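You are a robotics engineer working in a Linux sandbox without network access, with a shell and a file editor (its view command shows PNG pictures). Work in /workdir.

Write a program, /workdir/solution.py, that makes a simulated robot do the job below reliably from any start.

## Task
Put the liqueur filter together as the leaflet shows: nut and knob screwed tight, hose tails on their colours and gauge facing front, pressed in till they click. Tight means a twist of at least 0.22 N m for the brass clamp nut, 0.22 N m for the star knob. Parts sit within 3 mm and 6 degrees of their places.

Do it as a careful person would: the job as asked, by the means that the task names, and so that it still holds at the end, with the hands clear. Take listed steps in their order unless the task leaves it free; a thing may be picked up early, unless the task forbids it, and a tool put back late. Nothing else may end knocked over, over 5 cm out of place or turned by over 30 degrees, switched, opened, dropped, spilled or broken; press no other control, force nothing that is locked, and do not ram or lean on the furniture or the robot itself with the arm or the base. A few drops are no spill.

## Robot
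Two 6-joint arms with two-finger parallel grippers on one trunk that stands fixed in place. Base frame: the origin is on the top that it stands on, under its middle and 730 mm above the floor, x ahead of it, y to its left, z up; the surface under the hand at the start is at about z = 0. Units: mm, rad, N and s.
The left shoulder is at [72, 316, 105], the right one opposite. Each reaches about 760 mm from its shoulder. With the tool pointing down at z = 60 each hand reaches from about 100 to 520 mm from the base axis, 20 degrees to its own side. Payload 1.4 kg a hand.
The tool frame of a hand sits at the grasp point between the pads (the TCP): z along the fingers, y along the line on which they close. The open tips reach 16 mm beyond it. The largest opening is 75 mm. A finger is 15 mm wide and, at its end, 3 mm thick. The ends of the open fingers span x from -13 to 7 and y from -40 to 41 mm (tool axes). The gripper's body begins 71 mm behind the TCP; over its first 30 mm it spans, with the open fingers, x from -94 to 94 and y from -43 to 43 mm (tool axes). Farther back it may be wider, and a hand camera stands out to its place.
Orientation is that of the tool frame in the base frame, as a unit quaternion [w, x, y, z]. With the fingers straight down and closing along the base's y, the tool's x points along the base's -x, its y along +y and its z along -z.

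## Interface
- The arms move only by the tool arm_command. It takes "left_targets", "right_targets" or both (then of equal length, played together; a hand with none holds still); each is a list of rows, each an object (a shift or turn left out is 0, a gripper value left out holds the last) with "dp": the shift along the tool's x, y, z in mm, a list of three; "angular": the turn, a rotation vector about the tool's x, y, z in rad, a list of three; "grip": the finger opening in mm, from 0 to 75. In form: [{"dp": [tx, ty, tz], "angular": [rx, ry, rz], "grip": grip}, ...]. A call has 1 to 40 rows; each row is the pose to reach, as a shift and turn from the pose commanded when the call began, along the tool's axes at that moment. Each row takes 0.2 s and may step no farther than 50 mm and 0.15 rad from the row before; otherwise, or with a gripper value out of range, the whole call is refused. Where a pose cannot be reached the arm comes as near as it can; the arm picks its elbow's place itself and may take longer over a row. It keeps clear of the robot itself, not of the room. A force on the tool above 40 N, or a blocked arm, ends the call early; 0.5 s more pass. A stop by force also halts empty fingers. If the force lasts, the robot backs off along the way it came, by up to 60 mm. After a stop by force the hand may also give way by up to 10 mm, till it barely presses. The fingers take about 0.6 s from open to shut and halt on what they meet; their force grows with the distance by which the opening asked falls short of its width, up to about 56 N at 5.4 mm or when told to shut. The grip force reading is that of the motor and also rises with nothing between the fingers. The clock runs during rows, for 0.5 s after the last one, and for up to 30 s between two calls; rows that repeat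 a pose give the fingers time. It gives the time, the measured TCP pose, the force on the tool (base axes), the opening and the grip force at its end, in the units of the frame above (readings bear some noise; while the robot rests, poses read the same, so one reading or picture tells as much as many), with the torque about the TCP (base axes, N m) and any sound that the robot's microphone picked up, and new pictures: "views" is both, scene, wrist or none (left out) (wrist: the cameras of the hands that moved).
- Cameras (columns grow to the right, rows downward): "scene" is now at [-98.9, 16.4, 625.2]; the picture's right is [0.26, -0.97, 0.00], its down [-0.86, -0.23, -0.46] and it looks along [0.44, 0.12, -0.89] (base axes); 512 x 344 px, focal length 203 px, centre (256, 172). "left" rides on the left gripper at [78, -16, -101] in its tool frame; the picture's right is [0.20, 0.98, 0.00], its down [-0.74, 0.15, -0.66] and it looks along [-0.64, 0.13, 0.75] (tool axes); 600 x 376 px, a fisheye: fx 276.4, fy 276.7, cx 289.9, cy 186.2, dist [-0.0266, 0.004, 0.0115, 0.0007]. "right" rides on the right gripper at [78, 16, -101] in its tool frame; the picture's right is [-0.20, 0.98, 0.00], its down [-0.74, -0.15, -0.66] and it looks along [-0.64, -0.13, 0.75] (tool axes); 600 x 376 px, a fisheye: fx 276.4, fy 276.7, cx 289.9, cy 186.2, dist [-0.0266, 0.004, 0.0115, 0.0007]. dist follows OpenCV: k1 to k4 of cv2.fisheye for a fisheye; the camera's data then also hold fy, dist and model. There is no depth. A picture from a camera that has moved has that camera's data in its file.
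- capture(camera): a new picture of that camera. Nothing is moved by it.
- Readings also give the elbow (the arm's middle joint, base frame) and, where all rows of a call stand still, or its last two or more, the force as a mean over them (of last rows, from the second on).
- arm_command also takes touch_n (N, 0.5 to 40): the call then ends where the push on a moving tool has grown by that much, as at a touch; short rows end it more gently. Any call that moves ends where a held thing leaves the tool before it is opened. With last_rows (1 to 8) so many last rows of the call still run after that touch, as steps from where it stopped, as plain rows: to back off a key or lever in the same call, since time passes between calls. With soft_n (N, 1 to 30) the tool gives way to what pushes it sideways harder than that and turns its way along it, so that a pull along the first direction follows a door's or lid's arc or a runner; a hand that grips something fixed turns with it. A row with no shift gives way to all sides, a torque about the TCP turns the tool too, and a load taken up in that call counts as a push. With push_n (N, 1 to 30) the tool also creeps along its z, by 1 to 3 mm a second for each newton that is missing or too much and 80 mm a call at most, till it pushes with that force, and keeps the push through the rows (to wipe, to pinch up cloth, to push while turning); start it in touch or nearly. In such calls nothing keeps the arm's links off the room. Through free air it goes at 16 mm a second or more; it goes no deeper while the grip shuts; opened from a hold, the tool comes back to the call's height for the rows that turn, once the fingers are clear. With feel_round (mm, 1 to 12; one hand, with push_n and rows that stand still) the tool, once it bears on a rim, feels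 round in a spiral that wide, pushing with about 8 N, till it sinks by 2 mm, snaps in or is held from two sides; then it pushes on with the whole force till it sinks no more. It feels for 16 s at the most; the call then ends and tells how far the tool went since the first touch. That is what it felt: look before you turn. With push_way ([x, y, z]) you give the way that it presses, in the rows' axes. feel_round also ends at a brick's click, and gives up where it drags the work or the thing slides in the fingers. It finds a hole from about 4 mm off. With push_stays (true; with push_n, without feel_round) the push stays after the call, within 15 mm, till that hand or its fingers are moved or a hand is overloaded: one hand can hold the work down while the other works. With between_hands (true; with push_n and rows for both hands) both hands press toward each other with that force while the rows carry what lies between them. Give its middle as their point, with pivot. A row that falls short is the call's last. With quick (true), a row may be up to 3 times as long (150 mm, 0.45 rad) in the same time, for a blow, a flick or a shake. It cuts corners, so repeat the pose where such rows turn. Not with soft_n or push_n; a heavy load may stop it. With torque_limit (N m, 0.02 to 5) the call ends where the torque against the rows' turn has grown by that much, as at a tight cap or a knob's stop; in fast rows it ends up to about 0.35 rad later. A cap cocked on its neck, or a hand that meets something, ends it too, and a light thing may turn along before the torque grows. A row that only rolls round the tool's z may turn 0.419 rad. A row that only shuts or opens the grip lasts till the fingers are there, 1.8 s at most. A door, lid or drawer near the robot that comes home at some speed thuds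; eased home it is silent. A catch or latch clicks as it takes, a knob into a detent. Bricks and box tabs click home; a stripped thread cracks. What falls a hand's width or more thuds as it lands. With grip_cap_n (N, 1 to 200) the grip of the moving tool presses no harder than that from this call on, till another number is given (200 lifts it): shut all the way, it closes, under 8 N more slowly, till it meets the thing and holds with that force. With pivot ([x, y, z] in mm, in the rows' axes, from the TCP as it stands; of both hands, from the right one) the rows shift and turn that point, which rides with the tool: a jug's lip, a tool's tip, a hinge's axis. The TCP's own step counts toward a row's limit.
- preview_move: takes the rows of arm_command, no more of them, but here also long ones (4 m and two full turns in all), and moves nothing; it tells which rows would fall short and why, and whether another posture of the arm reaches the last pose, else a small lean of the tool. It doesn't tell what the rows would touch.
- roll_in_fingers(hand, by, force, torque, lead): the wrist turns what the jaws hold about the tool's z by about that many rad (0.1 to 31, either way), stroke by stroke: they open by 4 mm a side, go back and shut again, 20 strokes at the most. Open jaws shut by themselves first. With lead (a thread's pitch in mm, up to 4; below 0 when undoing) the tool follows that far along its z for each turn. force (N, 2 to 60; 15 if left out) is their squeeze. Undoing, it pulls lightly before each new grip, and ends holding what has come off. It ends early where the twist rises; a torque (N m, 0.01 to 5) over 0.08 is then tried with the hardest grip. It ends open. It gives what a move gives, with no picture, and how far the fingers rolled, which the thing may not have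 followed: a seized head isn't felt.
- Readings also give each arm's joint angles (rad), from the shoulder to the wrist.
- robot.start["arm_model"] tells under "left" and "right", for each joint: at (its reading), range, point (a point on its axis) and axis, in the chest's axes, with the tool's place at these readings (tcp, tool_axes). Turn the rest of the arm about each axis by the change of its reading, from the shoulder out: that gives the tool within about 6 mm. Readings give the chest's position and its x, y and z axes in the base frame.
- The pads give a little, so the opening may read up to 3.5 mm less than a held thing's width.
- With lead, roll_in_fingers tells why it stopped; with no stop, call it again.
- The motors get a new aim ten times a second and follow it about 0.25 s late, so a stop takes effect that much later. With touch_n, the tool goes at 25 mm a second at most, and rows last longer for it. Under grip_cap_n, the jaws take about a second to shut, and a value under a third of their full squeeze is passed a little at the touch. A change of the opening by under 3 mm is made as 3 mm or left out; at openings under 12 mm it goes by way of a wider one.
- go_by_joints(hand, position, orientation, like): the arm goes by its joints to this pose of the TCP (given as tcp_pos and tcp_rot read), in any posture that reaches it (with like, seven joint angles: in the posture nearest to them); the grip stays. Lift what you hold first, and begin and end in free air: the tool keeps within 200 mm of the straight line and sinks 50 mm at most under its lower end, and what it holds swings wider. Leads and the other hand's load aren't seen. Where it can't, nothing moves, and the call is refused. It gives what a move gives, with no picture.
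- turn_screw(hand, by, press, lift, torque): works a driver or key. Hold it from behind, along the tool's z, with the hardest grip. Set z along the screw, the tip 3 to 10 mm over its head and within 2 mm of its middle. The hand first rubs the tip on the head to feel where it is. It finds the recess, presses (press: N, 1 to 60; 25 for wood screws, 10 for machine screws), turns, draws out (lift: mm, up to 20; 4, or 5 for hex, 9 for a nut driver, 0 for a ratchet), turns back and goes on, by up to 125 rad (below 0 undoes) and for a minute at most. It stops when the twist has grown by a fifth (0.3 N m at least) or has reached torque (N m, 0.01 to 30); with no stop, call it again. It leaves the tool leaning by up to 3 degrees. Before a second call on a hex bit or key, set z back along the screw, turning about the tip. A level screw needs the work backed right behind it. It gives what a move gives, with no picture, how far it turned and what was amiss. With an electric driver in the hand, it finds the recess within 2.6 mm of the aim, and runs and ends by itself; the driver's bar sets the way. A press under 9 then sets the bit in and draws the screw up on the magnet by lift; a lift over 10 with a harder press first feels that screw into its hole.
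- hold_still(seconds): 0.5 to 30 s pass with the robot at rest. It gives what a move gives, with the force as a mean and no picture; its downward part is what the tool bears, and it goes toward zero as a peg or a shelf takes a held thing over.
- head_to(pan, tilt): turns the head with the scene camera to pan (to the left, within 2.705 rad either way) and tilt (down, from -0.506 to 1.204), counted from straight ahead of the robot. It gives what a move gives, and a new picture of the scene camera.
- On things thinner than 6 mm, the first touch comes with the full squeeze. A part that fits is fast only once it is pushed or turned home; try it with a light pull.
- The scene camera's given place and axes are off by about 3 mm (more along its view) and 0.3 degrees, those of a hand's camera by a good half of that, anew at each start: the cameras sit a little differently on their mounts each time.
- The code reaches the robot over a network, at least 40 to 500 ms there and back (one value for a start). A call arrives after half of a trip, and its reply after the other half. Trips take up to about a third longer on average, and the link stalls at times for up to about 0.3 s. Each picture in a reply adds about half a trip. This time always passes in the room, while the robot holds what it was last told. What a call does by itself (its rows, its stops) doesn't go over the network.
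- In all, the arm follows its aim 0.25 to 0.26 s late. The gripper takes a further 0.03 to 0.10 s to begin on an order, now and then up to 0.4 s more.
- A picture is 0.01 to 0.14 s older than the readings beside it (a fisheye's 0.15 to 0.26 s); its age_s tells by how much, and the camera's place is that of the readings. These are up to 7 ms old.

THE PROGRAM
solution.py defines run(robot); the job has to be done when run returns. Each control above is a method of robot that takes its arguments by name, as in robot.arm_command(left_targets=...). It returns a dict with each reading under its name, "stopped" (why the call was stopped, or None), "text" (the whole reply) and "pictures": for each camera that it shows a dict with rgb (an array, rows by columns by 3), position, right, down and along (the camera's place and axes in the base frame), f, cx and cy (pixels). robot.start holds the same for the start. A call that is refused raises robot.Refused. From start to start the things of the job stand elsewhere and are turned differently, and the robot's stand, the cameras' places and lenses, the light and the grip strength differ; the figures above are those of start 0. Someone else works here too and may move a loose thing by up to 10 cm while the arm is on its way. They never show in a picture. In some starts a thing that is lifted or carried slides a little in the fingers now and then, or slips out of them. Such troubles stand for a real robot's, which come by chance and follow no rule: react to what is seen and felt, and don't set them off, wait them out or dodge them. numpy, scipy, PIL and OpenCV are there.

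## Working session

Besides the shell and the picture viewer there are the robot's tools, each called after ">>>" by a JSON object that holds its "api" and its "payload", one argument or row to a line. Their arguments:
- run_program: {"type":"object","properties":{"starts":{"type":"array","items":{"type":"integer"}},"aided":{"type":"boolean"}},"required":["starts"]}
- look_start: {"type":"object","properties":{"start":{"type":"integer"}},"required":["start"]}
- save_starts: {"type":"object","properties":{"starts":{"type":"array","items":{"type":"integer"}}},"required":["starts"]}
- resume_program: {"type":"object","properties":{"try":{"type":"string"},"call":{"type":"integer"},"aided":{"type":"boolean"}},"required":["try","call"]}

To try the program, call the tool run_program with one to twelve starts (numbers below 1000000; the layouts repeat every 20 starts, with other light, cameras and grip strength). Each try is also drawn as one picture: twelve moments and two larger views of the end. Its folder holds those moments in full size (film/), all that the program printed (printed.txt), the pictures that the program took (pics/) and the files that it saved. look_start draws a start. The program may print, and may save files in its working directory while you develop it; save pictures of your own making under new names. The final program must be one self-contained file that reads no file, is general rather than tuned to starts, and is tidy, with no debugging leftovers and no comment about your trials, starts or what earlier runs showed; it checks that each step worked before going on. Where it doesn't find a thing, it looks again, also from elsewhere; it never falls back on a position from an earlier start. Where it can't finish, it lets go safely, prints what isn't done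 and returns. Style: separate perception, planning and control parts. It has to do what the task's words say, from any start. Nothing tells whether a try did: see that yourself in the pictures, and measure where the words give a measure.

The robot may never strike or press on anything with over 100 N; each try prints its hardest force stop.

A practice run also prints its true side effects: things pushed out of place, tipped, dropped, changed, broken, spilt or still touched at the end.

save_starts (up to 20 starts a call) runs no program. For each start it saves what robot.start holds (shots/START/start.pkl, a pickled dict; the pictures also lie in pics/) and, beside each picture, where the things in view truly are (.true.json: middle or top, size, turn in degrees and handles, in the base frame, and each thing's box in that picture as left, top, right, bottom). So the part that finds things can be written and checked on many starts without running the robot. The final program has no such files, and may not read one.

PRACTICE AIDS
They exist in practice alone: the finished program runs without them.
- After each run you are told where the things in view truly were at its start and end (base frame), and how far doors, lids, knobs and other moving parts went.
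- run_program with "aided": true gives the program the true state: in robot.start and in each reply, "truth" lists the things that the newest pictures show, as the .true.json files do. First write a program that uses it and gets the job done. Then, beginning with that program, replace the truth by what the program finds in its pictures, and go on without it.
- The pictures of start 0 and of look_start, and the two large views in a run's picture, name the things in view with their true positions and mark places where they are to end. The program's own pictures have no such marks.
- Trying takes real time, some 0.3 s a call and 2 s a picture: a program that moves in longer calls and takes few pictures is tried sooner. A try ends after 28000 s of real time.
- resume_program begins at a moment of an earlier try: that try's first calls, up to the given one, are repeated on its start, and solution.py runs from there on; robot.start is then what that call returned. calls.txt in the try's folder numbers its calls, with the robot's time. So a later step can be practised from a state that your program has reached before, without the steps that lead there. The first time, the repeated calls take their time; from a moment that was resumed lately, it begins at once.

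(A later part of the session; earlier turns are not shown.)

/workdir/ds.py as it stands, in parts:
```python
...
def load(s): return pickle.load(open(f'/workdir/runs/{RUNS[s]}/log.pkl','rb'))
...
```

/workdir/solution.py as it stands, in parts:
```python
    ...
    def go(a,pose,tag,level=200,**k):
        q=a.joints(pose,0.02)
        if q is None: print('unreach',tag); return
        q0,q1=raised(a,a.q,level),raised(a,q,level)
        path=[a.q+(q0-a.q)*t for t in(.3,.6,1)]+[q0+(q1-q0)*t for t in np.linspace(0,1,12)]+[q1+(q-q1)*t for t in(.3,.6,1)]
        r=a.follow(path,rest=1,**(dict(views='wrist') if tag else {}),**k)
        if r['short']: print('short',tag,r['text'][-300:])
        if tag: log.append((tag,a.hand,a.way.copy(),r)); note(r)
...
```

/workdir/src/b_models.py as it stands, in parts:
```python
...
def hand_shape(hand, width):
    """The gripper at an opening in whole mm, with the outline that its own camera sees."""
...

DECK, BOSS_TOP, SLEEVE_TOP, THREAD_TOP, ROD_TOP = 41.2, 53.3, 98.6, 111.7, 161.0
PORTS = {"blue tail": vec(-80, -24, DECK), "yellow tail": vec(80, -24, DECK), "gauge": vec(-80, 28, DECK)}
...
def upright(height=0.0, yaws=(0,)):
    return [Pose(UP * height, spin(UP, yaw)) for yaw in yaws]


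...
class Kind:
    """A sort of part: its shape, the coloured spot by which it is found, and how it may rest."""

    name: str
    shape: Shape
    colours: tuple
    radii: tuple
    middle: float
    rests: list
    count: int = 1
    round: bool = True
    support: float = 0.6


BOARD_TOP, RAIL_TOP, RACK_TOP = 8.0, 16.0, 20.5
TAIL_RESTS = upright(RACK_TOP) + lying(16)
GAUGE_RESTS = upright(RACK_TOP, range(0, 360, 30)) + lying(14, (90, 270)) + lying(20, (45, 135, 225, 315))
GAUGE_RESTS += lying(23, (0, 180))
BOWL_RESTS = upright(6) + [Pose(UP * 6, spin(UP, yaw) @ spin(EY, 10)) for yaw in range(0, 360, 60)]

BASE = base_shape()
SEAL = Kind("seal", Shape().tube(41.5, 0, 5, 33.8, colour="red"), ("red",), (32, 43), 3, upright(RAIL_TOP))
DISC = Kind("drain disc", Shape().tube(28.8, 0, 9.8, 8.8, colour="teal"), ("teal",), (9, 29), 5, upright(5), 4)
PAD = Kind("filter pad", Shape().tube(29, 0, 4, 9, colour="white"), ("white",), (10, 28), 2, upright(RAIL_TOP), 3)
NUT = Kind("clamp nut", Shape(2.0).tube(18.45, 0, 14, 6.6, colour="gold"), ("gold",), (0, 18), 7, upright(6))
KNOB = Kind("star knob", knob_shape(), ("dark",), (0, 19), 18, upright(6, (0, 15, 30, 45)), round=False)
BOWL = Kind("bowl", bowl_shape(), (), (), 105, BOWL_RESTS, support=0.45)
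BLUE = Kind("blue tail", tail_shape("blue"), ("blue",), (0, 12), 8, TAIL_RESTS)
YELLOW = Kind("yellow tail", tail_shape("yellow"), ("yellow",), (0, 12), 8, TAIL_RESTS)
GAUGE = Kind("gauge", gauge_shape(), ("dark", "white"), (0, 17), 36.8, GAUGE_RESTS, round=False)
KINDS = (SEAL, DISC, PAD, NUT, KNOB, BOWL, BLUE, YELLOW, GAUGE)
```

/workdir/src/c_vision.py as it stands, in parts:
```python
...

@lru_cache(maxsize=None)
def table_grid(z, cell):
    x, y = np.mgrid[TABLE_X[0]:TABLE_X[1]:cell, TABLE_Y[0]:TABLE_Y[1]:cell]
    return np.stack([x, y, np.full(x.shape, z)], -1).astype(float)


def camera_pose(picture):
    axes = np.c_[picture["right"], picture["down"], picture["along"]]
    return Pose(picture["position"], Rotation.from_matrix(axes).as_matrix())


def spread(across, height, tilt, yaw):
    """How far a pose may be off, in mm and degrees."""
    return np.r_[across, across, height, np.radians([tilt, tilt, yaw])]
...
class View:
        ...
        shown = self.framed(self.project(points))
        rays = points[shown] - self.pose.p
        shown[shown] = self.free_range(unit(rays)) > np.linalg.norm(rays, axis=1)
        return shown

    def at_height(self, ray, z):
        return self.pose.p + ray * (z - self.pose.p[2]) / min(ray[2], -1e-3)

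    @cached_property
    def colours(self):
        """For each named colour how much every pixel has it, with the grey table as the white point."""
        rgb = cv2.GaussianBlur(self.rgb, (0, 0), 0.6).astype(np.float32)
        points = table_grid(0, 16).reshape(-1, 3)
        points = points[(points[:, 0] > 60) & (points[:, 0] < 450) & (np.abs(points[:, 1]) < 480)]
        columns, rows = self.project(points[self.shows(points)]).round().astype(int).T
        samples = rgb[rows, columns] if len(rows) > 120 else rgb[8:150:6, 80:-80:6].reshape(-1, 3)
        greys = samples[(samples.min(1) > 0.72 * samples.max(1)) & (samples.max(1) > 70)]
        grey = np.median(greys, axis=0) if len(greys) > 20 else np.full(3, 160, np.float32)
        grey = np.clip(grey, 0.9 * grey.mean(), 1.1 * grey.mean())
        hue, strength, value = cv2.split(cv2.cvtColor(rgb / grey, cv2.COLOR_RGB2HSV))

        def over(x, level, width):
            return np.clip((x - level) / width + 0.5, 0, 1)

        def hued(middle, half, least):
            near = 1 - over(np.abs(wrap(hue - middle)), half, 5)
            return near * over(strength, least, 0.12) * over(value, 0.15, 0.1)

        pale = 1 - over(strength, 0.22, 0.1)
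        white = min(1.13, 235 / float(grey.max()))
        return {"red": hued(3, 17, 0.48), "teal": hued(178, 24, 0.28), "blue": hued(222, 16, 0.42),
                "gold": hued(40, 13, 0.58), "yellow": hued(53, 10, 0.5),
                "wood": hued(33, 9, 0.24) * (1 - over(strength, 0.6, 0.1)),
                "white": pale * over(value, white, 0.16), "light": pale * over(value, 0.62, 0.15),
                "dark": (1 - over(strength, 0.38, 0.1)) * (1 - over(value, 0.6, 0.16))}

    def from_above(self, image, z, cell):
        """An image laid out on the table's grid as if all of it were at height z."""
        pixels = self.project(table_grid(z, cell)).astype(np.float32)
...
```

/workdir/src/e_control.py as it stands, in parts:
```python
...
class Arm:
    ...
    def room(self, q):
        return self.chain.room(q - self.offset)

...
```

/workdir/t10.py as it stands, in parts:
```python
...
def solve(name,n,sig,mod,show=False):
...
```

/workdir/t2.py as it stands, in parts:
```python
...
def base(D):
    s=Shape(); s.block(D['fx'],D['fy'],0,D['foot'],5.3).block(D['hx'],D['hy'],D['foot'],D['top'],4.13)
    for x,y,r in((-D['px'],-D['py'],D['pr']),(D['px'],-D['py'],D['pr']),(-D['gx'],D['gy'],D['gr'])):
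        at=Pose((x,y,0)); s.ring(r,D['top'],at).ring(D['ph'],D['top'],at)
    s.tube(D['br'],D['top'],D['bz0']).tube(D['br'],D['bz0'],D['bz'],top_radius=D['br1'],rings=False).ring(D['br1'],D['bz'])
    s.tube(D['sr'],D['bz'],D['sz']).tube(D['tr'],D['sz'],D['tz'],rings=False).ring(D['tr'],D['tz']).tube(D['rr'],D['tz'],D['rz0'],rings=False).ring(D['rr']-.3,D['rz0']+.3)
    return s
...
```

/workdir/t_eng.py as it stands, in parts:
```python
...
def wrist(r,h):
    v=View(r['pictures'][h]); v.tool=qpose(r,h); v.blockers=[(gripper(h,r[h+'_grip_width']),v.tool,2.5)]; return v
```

```bash
cd /workdir; ls runs/010_start4 runs/010_start4/film; ls v | head -50
```

```text
runs/010_start4:
calls.txt
film
film.png
log.pkl
pics
printed.txt
solution.py

runs/010_start4/film:
00_0s.png
01_7s.png
02_10s.png
03_12s.png
04_24s.png
05_30s.png
06_43s.png
07_50s.png
08_61s.png
09_68s.png
10_80s.png
11_82s.png
a.png
b.png
s0.png
sc0.png
sc1.png
w.png
```

```bash
cd /workdir; python3 - <<'E'
s=open('src/a_geometry.py').read()
s=s.replace('''    def entry(self, eye, rays, grow=0.0):
        return np.min([s.entry''','''    @cached_property
    def skin(self):
        """Points about 4 mm apart all over the outside."""
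        points = [self.points]
        for solid in self.solids:
            for a, b, c in solid.points[ConvexHull(solid.points).simplices]:
                count = int(max(norm(b - a), norm(c - a), norm(c - b)) / 3) + 1
                u, v = np.array([(i, j) for i in range(count + 1) for j in range(count + 1 - i)]).T / count
                face = a + np.outer(u, b - a) + np.outer(v, c - a)
                points.append(face if solid.bore is None else face[solid.excess(solid.bore, face) > 0])
        points = np.vstack(points)
        return points[np.unique(np.floor(points / 4), axis=0, return_index=True)[1]]

    def gap(self, points, most=30.0):
        """About how far the nearest of some points is, up to a limit."""
        for solid in self.solids:
            near = points[((points > solid.low - most) & (points < solid.high + most)).all(1)]
            if len(near):
                most = min(most, solid.distance(near).min())
        return most

    def entry(self, eye, rays, grow=0.0):
        return np.min([s.entry''')
s=s.replace('''        self.faces = self._faces(self.points)
''','''        self.faces = self._faces(self.points)
        self.low, self.high = self.points.min(0), self.points.max(0)
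''')
s=s.replace('''    def distance(self, points):
        """A lower bound of each point's distance from the hull; negative inside."""
        return (points @ self.faces[:, :3].T + self.faces[:, 3]).max(1)
''','''    @staticmethod
    def excess(faces, points):
        return (points @ faces[:, :3].T + faces[:, 3]).max(1)

    def distance(self, points):
        """A lower bound of each point's distance from the hull; negative inside."""
        return self.excess(self.faces, points)
''')
open('src/a_geometry.py','w').write(s)

s=open('src/b_models.py').read()
s=s.replace('''DECK, BOSS_TOP''','''@lru_cache(maxsize=None)
def hand_body(hand, width):
    """All of a hand that can meet something: fingers, body, camera and wrist."""
    side = 16 if hand == "right" else -16
    camera = np.vstack([corners((64, 94), (side - 20, side + 20), (-90, -132)), corners((8,), (-25, 25), (-105, -150))])
    body = Shape()
    body.solids = hand_shape(hand, width).solids[:4] + [
        Solid(corners((8, -94), (-45, 45), (-68, -135))), Solid(camera),
        Solid(corners((-5, -120), (-38, 38), (-135, -275)))]
    return body


DECK, BOSS_TOP''',1)
s=s.replace('''    support: float = 0.6

''','''    support: float = 0.6


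@dataclass(eq=False)
class Part:
    """A part and where it is: in the base frame, or in the tool frame while a hand holds it."""

    kind: Kind
    pose: Pose
    mounted: bool = False

    @property
    def middle(self):
        return self.pose(self.kind.shape.ball[0])

''')
open('src/b_models.py','w').write(s)
E
cat > src/d_planning.py <<'E'
from c_vision import *
# ======================================================================================
# Planning
# ======================================================================================


class Trouble(Exception):
    """A step did not work out as planned."""


class World:
    """What is known of the table: the base, the parts that are not in a hand, and the boards."""

    def __init__(self):
        self.base, self.parts, self.boards, self.rack = None, [], [], None
        self.wall = -430.0

    def things(self, without=None):
        things = [(part.kind.shape, part.pose) for part in self.parts if part is not without]
        return things + ([(BASE, self.base)] if self.base else [])

    def floor(self, points):
        """The height of the table or the board under each point."""
        heights = np.zeros(len(points))
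        for shape, pose in self.boards:
            heights[shape.distance(pose.inv(points * [1, 1, 0] + UP * 4)) < 3] = BOARD_TOP
        return heights


def hand_turn(azimuth, pitch):
    """The tool's axes with level jaws and the fingers leaning toward the azimuth by the pitch."""
    return spin(UP, azimuth) @ spin(EY, -pitch) @ DOWN


def radial_pose(arm, azimuth, reach, height, pitch):
    return Pose(arm.chain.foot + spin(UP, azimuth) @ vec(reach, 0, height), hand_turn(azimuth, pitch))


def straight(arm, start, goal, spare=-0.02):
    """Joint waypoints for a straight move, or None if a part of it is out of reach."""
    step = goal.minus(start)
    count = int(max(norm(step[:3]) / 12, norm(step[3:]) / 0.06)) + 1
    path = [arm.chain.solve(start.stepped(step * (i + 1) / count)) for i in range(count)]
    return None if any(q is None or arm.room(q) < spare for q in path) else path


def raised(arm, q, height):
    """The posture lifted to a height; the fingers lean outward where the wrist can bend no further."""
    pose = arm.chain.pose(q)
    if pose.p[2] >= height:
        return q
    for inward in range(0, 200, 20):
        place = pose.p + UP * (height - pose.p[2]) - unit(flat(pose.p) - arm.chain.foot) * inward
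        lifted = arm.chain.solve(Pose(place, pose.R))
        if lifted is not None:
            return np.clip(lifted, arm.chain.low + arm.offset + 0.03, arm.chain.high + arm.offset - 0.03)
    return q


def beads(a, b, radius, count):
    """A row of spheres (x, y, z, radius) that stands for a link."""
    return np.c_[np.linspace(a, b, count), np.full(count, radius)]


def link_spheres(tool, joints):
    """Spheres for an arm's stand and upper arm, and for the rest of it."""
    lower = [beads(joints[0] * [1, 1, 0.3], joints[1], 52, 3), beads(joints[1], joints[2], 36, 7)]
    upper = [beads(joints[2], joints[3], 36, 7), beads(tool((-55, 0, -240)), tool((-44, 0, -80)), 58, 4),
             beads(tool((75, 0, -110)), tool((0, 0, -25)), 40, 3)]
    return np.vstack(lower), np.vstack(upper)


HEAD_POST = np.vstack([beads(vec(0, 0, 0), vec(0, 0, 20), 50, 2), beads(vec(0, 0, 40), vec(-90, 0, 640), 32, 16)])
PLATE = Shape().block(36, 100, 0, 10)
PLATES = [(PLATE, Pose((60, y, 0))) for y in (300, -300)]


class Space:
    """Tells how much room one arm has, with its load, among the things and the rest of the robot."""

    FREE, TRAVEL_HEIGHT, BACK = 18.0, 55.0, 470.0

    def __init__(self, world, arm, without=None):
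        self.world, self.arm = world, arm
        things = world.things(without) + PLATES + ([world.rack] if world.rack else [])
        self.points = np.vstack([pose(shape.skin) for shape, pose in things])
        self.tree = cKDTree(self.points)
        self.spheres = np.vstack([HEAD_POST, *link_spheres(*arm.other.chain.frames(arm.other.q)[:2])])
        self.back = max([self.BACK] + [part.pose.p[0] + 45 for part in world.parts])

    def gap(self, q, width, load=None):
        """The least clearance in a posture, up to 30 mm."""
        tool, joints, _ = self.arm.chain.frames(q)
        body = hand_body(self.arm.hand, round(width))
        lower, upper = link_spheres(tool, joints)
        spheres = np.vstack([self.spheres, lower[:-2]])
        near = self.points[self.tree.query_ball_point(tool((-10, 0, -70)), 165, return_sorted=False)]
        hull, fingers = tool(body.hull), 4 * 9
        links = np.vstack([lower, upper[:7]])
        apart = np.linalg.norm(links[3:, None, :3] - self.spheres[:, :3], axis=-1) - self.spheres[:, 3]
        gaps = [body.gap(tool.inv(near)),
                (body.distance(tool.inv(spheres[:, :3])) - spheres[:, 3]).min(),
                apart.min() - 36, (links[:, 1] - links[:, 3]).min() - self.world.wall,
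                hull[fingers:, 2].min() - 24, hull[:, 1].min() - self.world.wall,
                (self.back + 0.5 * hull[:, 2] - hull[:, 0]).min()]
        if load:
            held, shape = tool @ load.pose, load.kind.shape
            near = self.points[self.tree.query_ball_point(held(shape.ball[0]), shape.ball[1] + 30)]
            gaps += [shape.gap(held.inv(near)), (shape.distance(held.inv(spheres[:, :3])) - spheres[:, 3]).min()]
        return min(gaps)

    def over_floor(self, tool, width):
        """How far the fingers are above the table or the board."""
        hull = tool(hand_body(self.arm.hand, round(width)).hull)
        return (hull[:, 2] - self.world.floor(hull)).min()

    def lowest(self, q, width, load):
        tool = self.arm.chain.pose(q)
        points = tool(hand_body(self.arm.hand, round(width)).hull)
        points = np.vstack([points, (tool @ load.pose)(load.kind.shape.hull)]) if load else points
        return tool.p, points[:, 2].min()

    def stations(self, q, width, load):
        """Postures through which the arm may get away from one, or get to it."""
        arm, pose = self.arm, self.arm.chain.pose(q)
        stations = [raised(arm, q, height) for height in (90, 140, 190, 240, 300) if height > pose.p[2] + 15]
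        if self.gap(q, width, load) < self.FREE + 5:
            side = unit(flat(pose.R[:, 0]))
            ways = (-pose.axis * 50, UP * 30, UP * 60, side * 45 + UP * 8, -side * 45 + UP * 8)
            exits = [e for e in (arm.joints(pose.shifted(way)) for way in ways) if e is not None]
            stations += exits + [raised(arm, e, 230) for e in exits]
        azimuth = heading(pose.p - arm.chain.foot)
        tucks = [arm.joints(radial_pose(arm, azimuth, *rest)) for rest in ((250, 215, 22), (270, 310, 48))]
        return stations + [tuck for tuck in tucks if tuck is not None]

    def route(self, start, goal, width, load=None):
        """The postures between which the arm gets safely to the goal by turning its joints evenly."""
        nodes = np.array([start, goal] + self.stations(start, width, load) + self.stations(goal, width, load))
        ends = [(self.gap(q, width, load), *self.lowest(q, width, load)) for q in (start, goal)]

        @lru_cache(maxsize=None)
        def passable(a, b):
            count = int(lengths[a, b] / 14) + 2
            for i in np.argsort(np.arange(count + 1) * 0.618 % 1)[::-1]:
                q = nodes[a] + (nodes[b] - nodes[a]) * i / count
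                place, low = self.lowest(q, width, load)
                need = min([self.FREE] + [gap - 1.5 + 0.25 * max(norm(place - p) - 40, 0) for gap, p, _ in ends])
                level = min([self.TRAVEL_HEIGHT] + [z - 2 + norm(flat(place - p)) * 0.7 for _, p, z in ends])
                if low < level or self.gap(q, width, load) < need:
                    return False
            return True

        lengths = np.linalg.norm((nodes[:, None] - nodes) * [350, 300, 300, 220, 170, 110], axis=-1)
        costs = lengths + 25
        while True:
            total, before = dijkstra(costs, indices=1, return_predecessors=True)
            if not np.isfinite(total[0]):
                raise Trouble("there is no free way for the arm")
            order = [0]
            while order[-1] != 1:
                order.append(before[order[-1]])
            blocked = next((leg for leg in zip(order, order[1:]) if not passable(*leg)), None)
            if blocked is None:
                return nodes[order]
            costs[blocked] = costs[blocked[::-1]] = np.inf


def shortfall(value, enough):
    return max(0.0, 1 - value / enough) ** 2


def posture_cost(arm, q):
    """Favours postures away from the joints' ends and with little roll."""
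    return 2 * shortfall(arm.room(q), 0.15) + 0.12 * (q[5] ** 2 + 2 * (q[4] - np.pi / 2) ** 2)


PAD_POINT = vec(1.5, 0, 11)


@dataclass(eq=False)
class Grasp:
    """The tool's pose in a part's frame. Grasps of one family differ only by a turn about its axis."""

    tool: Pose
    width: float
    opening: float
    family: tuple
    cost: float = 0.0


@lru_cache(maxsize=None)
def grasps(kind):
    """All the ways to take a part between the pads."""

    def make(point, azimuth, pitch, width, opening, family, cost=0.0):
        R = hand_turn(azimuth, pitch)
        return Grasp(Pose(point - R @ PAD_POINT, R), width, opening, (pitch, *family), cost + (pitch / 60) ** 2)

    around, pitches = range(0, 360, 15), (-40, -30, -20, -10, 0, 10, 20, 28, 35, 42, 48)
    if kind is GAUGE:
        rim = [make(UP * 34, az, p, 44.7, 64, (az,)) for az in (90, 270) for p in (-48, *pitches, 55, -90, 70, 90)]
        return rim + [make(UP * 34, az, p, 18, 40, (az,), 1) for az in (0, 180) for p in range(-180, 180, 15)]
    if kind is SEAL:
        return [make(spin(UP, az + side) @ vec(37.6, 0, 7.5), az, p, 7.7, 26, (side,))
                for az in around for side in (90, -90) for p in pitches]
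    heights, width, opening = {DISC: ((8.5,), 57.6, 75), PAD: ((3, 8), 58, 75), NUT: ((9,), 36.9, 58),
                               KNOB: ((11,), 37, 60), BOWL: ((95,), 26.6, 52)}.get(kind, ((9,), 24, 44))
    if kind in (BLUE, YELLOW):
        pitches = (-90, -48, *pitches, 55, 70, 90)
    return [make(UP * z, az, p, width, opening, (z,), 0.5 * i)
            for i, z in enumerate(heights) for az in around for p in pitches]


APPROACH = 62.0


def pick_cost(space, pose, grasp):
    """What speaks against taking a part at a pose with a grasp; infinite if it cannot be done."""
    arm, tool = space.arm, pose @ grasp.tool
    if tool.axis[2] > -0.55 or abs(tool.R[2, 1]) > 0.3 or space.over_floor(tool, grasp.opening) < 0.6:
        return np.inf
    postures = []
    for shift in (0 * UP, -tool.axis * APPROACH, UP * 25):
        postures.append(arm.joints(tool.shifted(shift), 0.04))
        if postures[-1] is None:
            return np.inf
    gap = min(space.gap(q, grasp.opening) for q in (postures[0], (postures[0] + postures[1]) / 2, postures[1]))
    if gap < 2:
        return np.inf
    lean = between(tool.axis, -UP)
    return (grasp.cost + max(posture_cost(arm, q) for q in postures) + 5 * shortfall(gap, 10)
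            + 4 * tool.R[2, 1] ** 2 * 10 + 0.02 * max(lean - 35, 0))


@dataclass
class Goal:
    """Where a part is to go: the poses that will do, the length of the straight way down to them,
    and how far above them it may be let go."""

    poses: list
    entry: float
    drop: float = 0.0
    press: bool = False


@dataclass
class Placing:
    seat: Pose
    release: float
    cost: float


def placing(space, held, opening, goal):
    """The best way to bring a part, held at a pose in the tool frame, to its goal; or None."""
    arm, options = space.arm, []
    for seat in goal.poses:
        tool = seat @ held.inv
        postures = [arm.joints(tool.shifted(UP * z), 0.04) for z in (goal.entry, goal.drop)]
        if postures[0] is not None and postures[1] is not None:
            options.append((max(posture_cost(arm, q) for q in postures), seat, tool, postures[0]))
    best = None
    for cost, seat, tool, above in sorted(options, key=lambda option: option[0]):
        if best and cost > best.cost:
            break
        release, least = None, space.gap(above, opening)
        for z in np.linspace(goal.drop, 0, int(goal.drop / 4) + 1):
            q = arm.joints(tool.shifted(UP * z))
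            gap = -1 if q is None or space.over_floor(tool.shifted(UP * z), opening) < 0.5 else space.gap(q, opening)
            if gap < 2.5:
                break
            release, least = z, least if goal.drop else min(least, gap)
        if release is not None and least > 2.5:
            cost += release / 25 + 3 * shortfall(least, 10)
            if best is None or cost < best.cost:
                best = Placing(seat, release, cost)
                if goal.drop:
                    break
    return best


def best_transfer(space, part, goal, shunned=()):
    """The cheapest grasp with which an arm can both take a part and bring it to its goal."""
    costs = [(pick_cost(space, part.pose, grasp), grasp) for grasp in grasps(part.kind) if grasp not in shunned]
    emptied, placings, best = Space(space.world, space.arm, part), {}, (np.inf, None)
    for cost, grasp in sorted(costs, key=lambda option: option[0]):
        if cost >= best[0]:
            break
        if grasp.family not in placings:
            placings[grasp.family] = placing(emptied, grasp.tool.inv, grasp.width + 10, goal)
        if placings[grasp.family] and cost + placings[grasp.family].cost < best[0]:
            best = cost + placings[grasp.family].cost, grasp
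    return best


STACK = (DISC, PAD, DISC, PAD, DISC, PAD, DISC)
STACK_HEIGHTS = BOSS_TOP + np.r_[0, np.cumsum([9.9 if kind is DISC else 4 for kind in STACK])]
BOWL_SEAT, KNOB_SEAT = DECK + 4.8, DECK + 109.8


def rod_goal(base, height, drop):
    """The goal of a part that goes down over the rod."""
    poses = [base @ pose for pose in upright(height, range(0, 360, 15))]
    return Goal(poses, ROD_TOP + 9 - height, drop)


def footprint_gap(world, base):
    """How far the base's foot would be from everything else on the table."""
    others = [(part.kind.shape, part.pose) for part in world.parts if not part.mounted] + world.boards + PLATES
    points = np.vstack([pose(shape.points) for shape, pose in others] + [circle(50)])
    return np.linalg.norm(np.maximum(np.abs(base.inv(points)[:, :2]) - (115, 65), 0), axis=1).min()


def spot_cost(arms, base):
    """What speaks against assembling the filter with the base at a pose."""
    def outside(value, low, high):
        return max(low - value, value - high, 0) / 20

    near, far = sorted(norm(base.p - arm.chain.foot) for arm in arms)
    ports = [min(outside(norm(flat(base(port)) - arm.chain.foot), 210, 350) for arm in arms) for port in PORTS.values()]
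    return outside(near, 255, 285) ** 2 + 0.05 * outside(far, 0, 400) ** 2 + sum(cost ** 2 for cost in ports) / 2


def base_spot(world, arms):
    """The best spot to which the base can slide, as one or two straight legs."""
    start = world.base
    least = min(12.0, footprint_gap(world, start) - 1)

    @lru_cache(maxsize=None)
    def clear(x, y):
        return footprint_gap(world, start.shifted((x, y, 0))) >= least

    def passable(a, b):
        return all(clear(*np.round(point / 5) * 5) for point in np.linspace(a, b, int(norm(b - a) / 10) + 2))

    shifts = np.mgrid[-280:60:10, -200:201:10].reshape(2, -1).T.astype(float)
    costs = [spot_cost(arms, start.shifted((*shift, 0))) + norm(shift) / 400 for shift in shifts]
    for shift in shifts[np.argsort(costs)]:
        if clear(*shift):
            for corner in (shift, shift * [1, 0], shift * [0.7, 0], shift * [0, 1]):
                if passable(0 * shift, corner) and passable(corner, shift):
                    return [start.p + (*point, 0) for point in ([shift] if corner is shift else [corner, shift])]
    return []
E
sed -i 's/^from scipy.spatial import ConvexHull/from scipy.sparse.csgraph import dijkstra\nfrom scipy.spatial import ConvexHull, cKDTree/' src/a_geometry.py
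python3 - <<'E'
import sys; sys.path.insert(0,'/workdir/src')
from d_planning import *
print([len(s.points) for s in hand_body('left',40).solids], [(k.name,len(k.shape.skin)) for k in KINDS], len(BASE.skin))
E
```

```text
[8, 10, 8, 10, 8, 12, 8] [('seal', 386), ('drain disc', 415), ('filter pad', 362), ('clamp nut', 276), ('star knob', 316), ('bowl', 2518), ('blue tail', 266), ('yellow tail', 266), ('gauge', 609)] 7253
```

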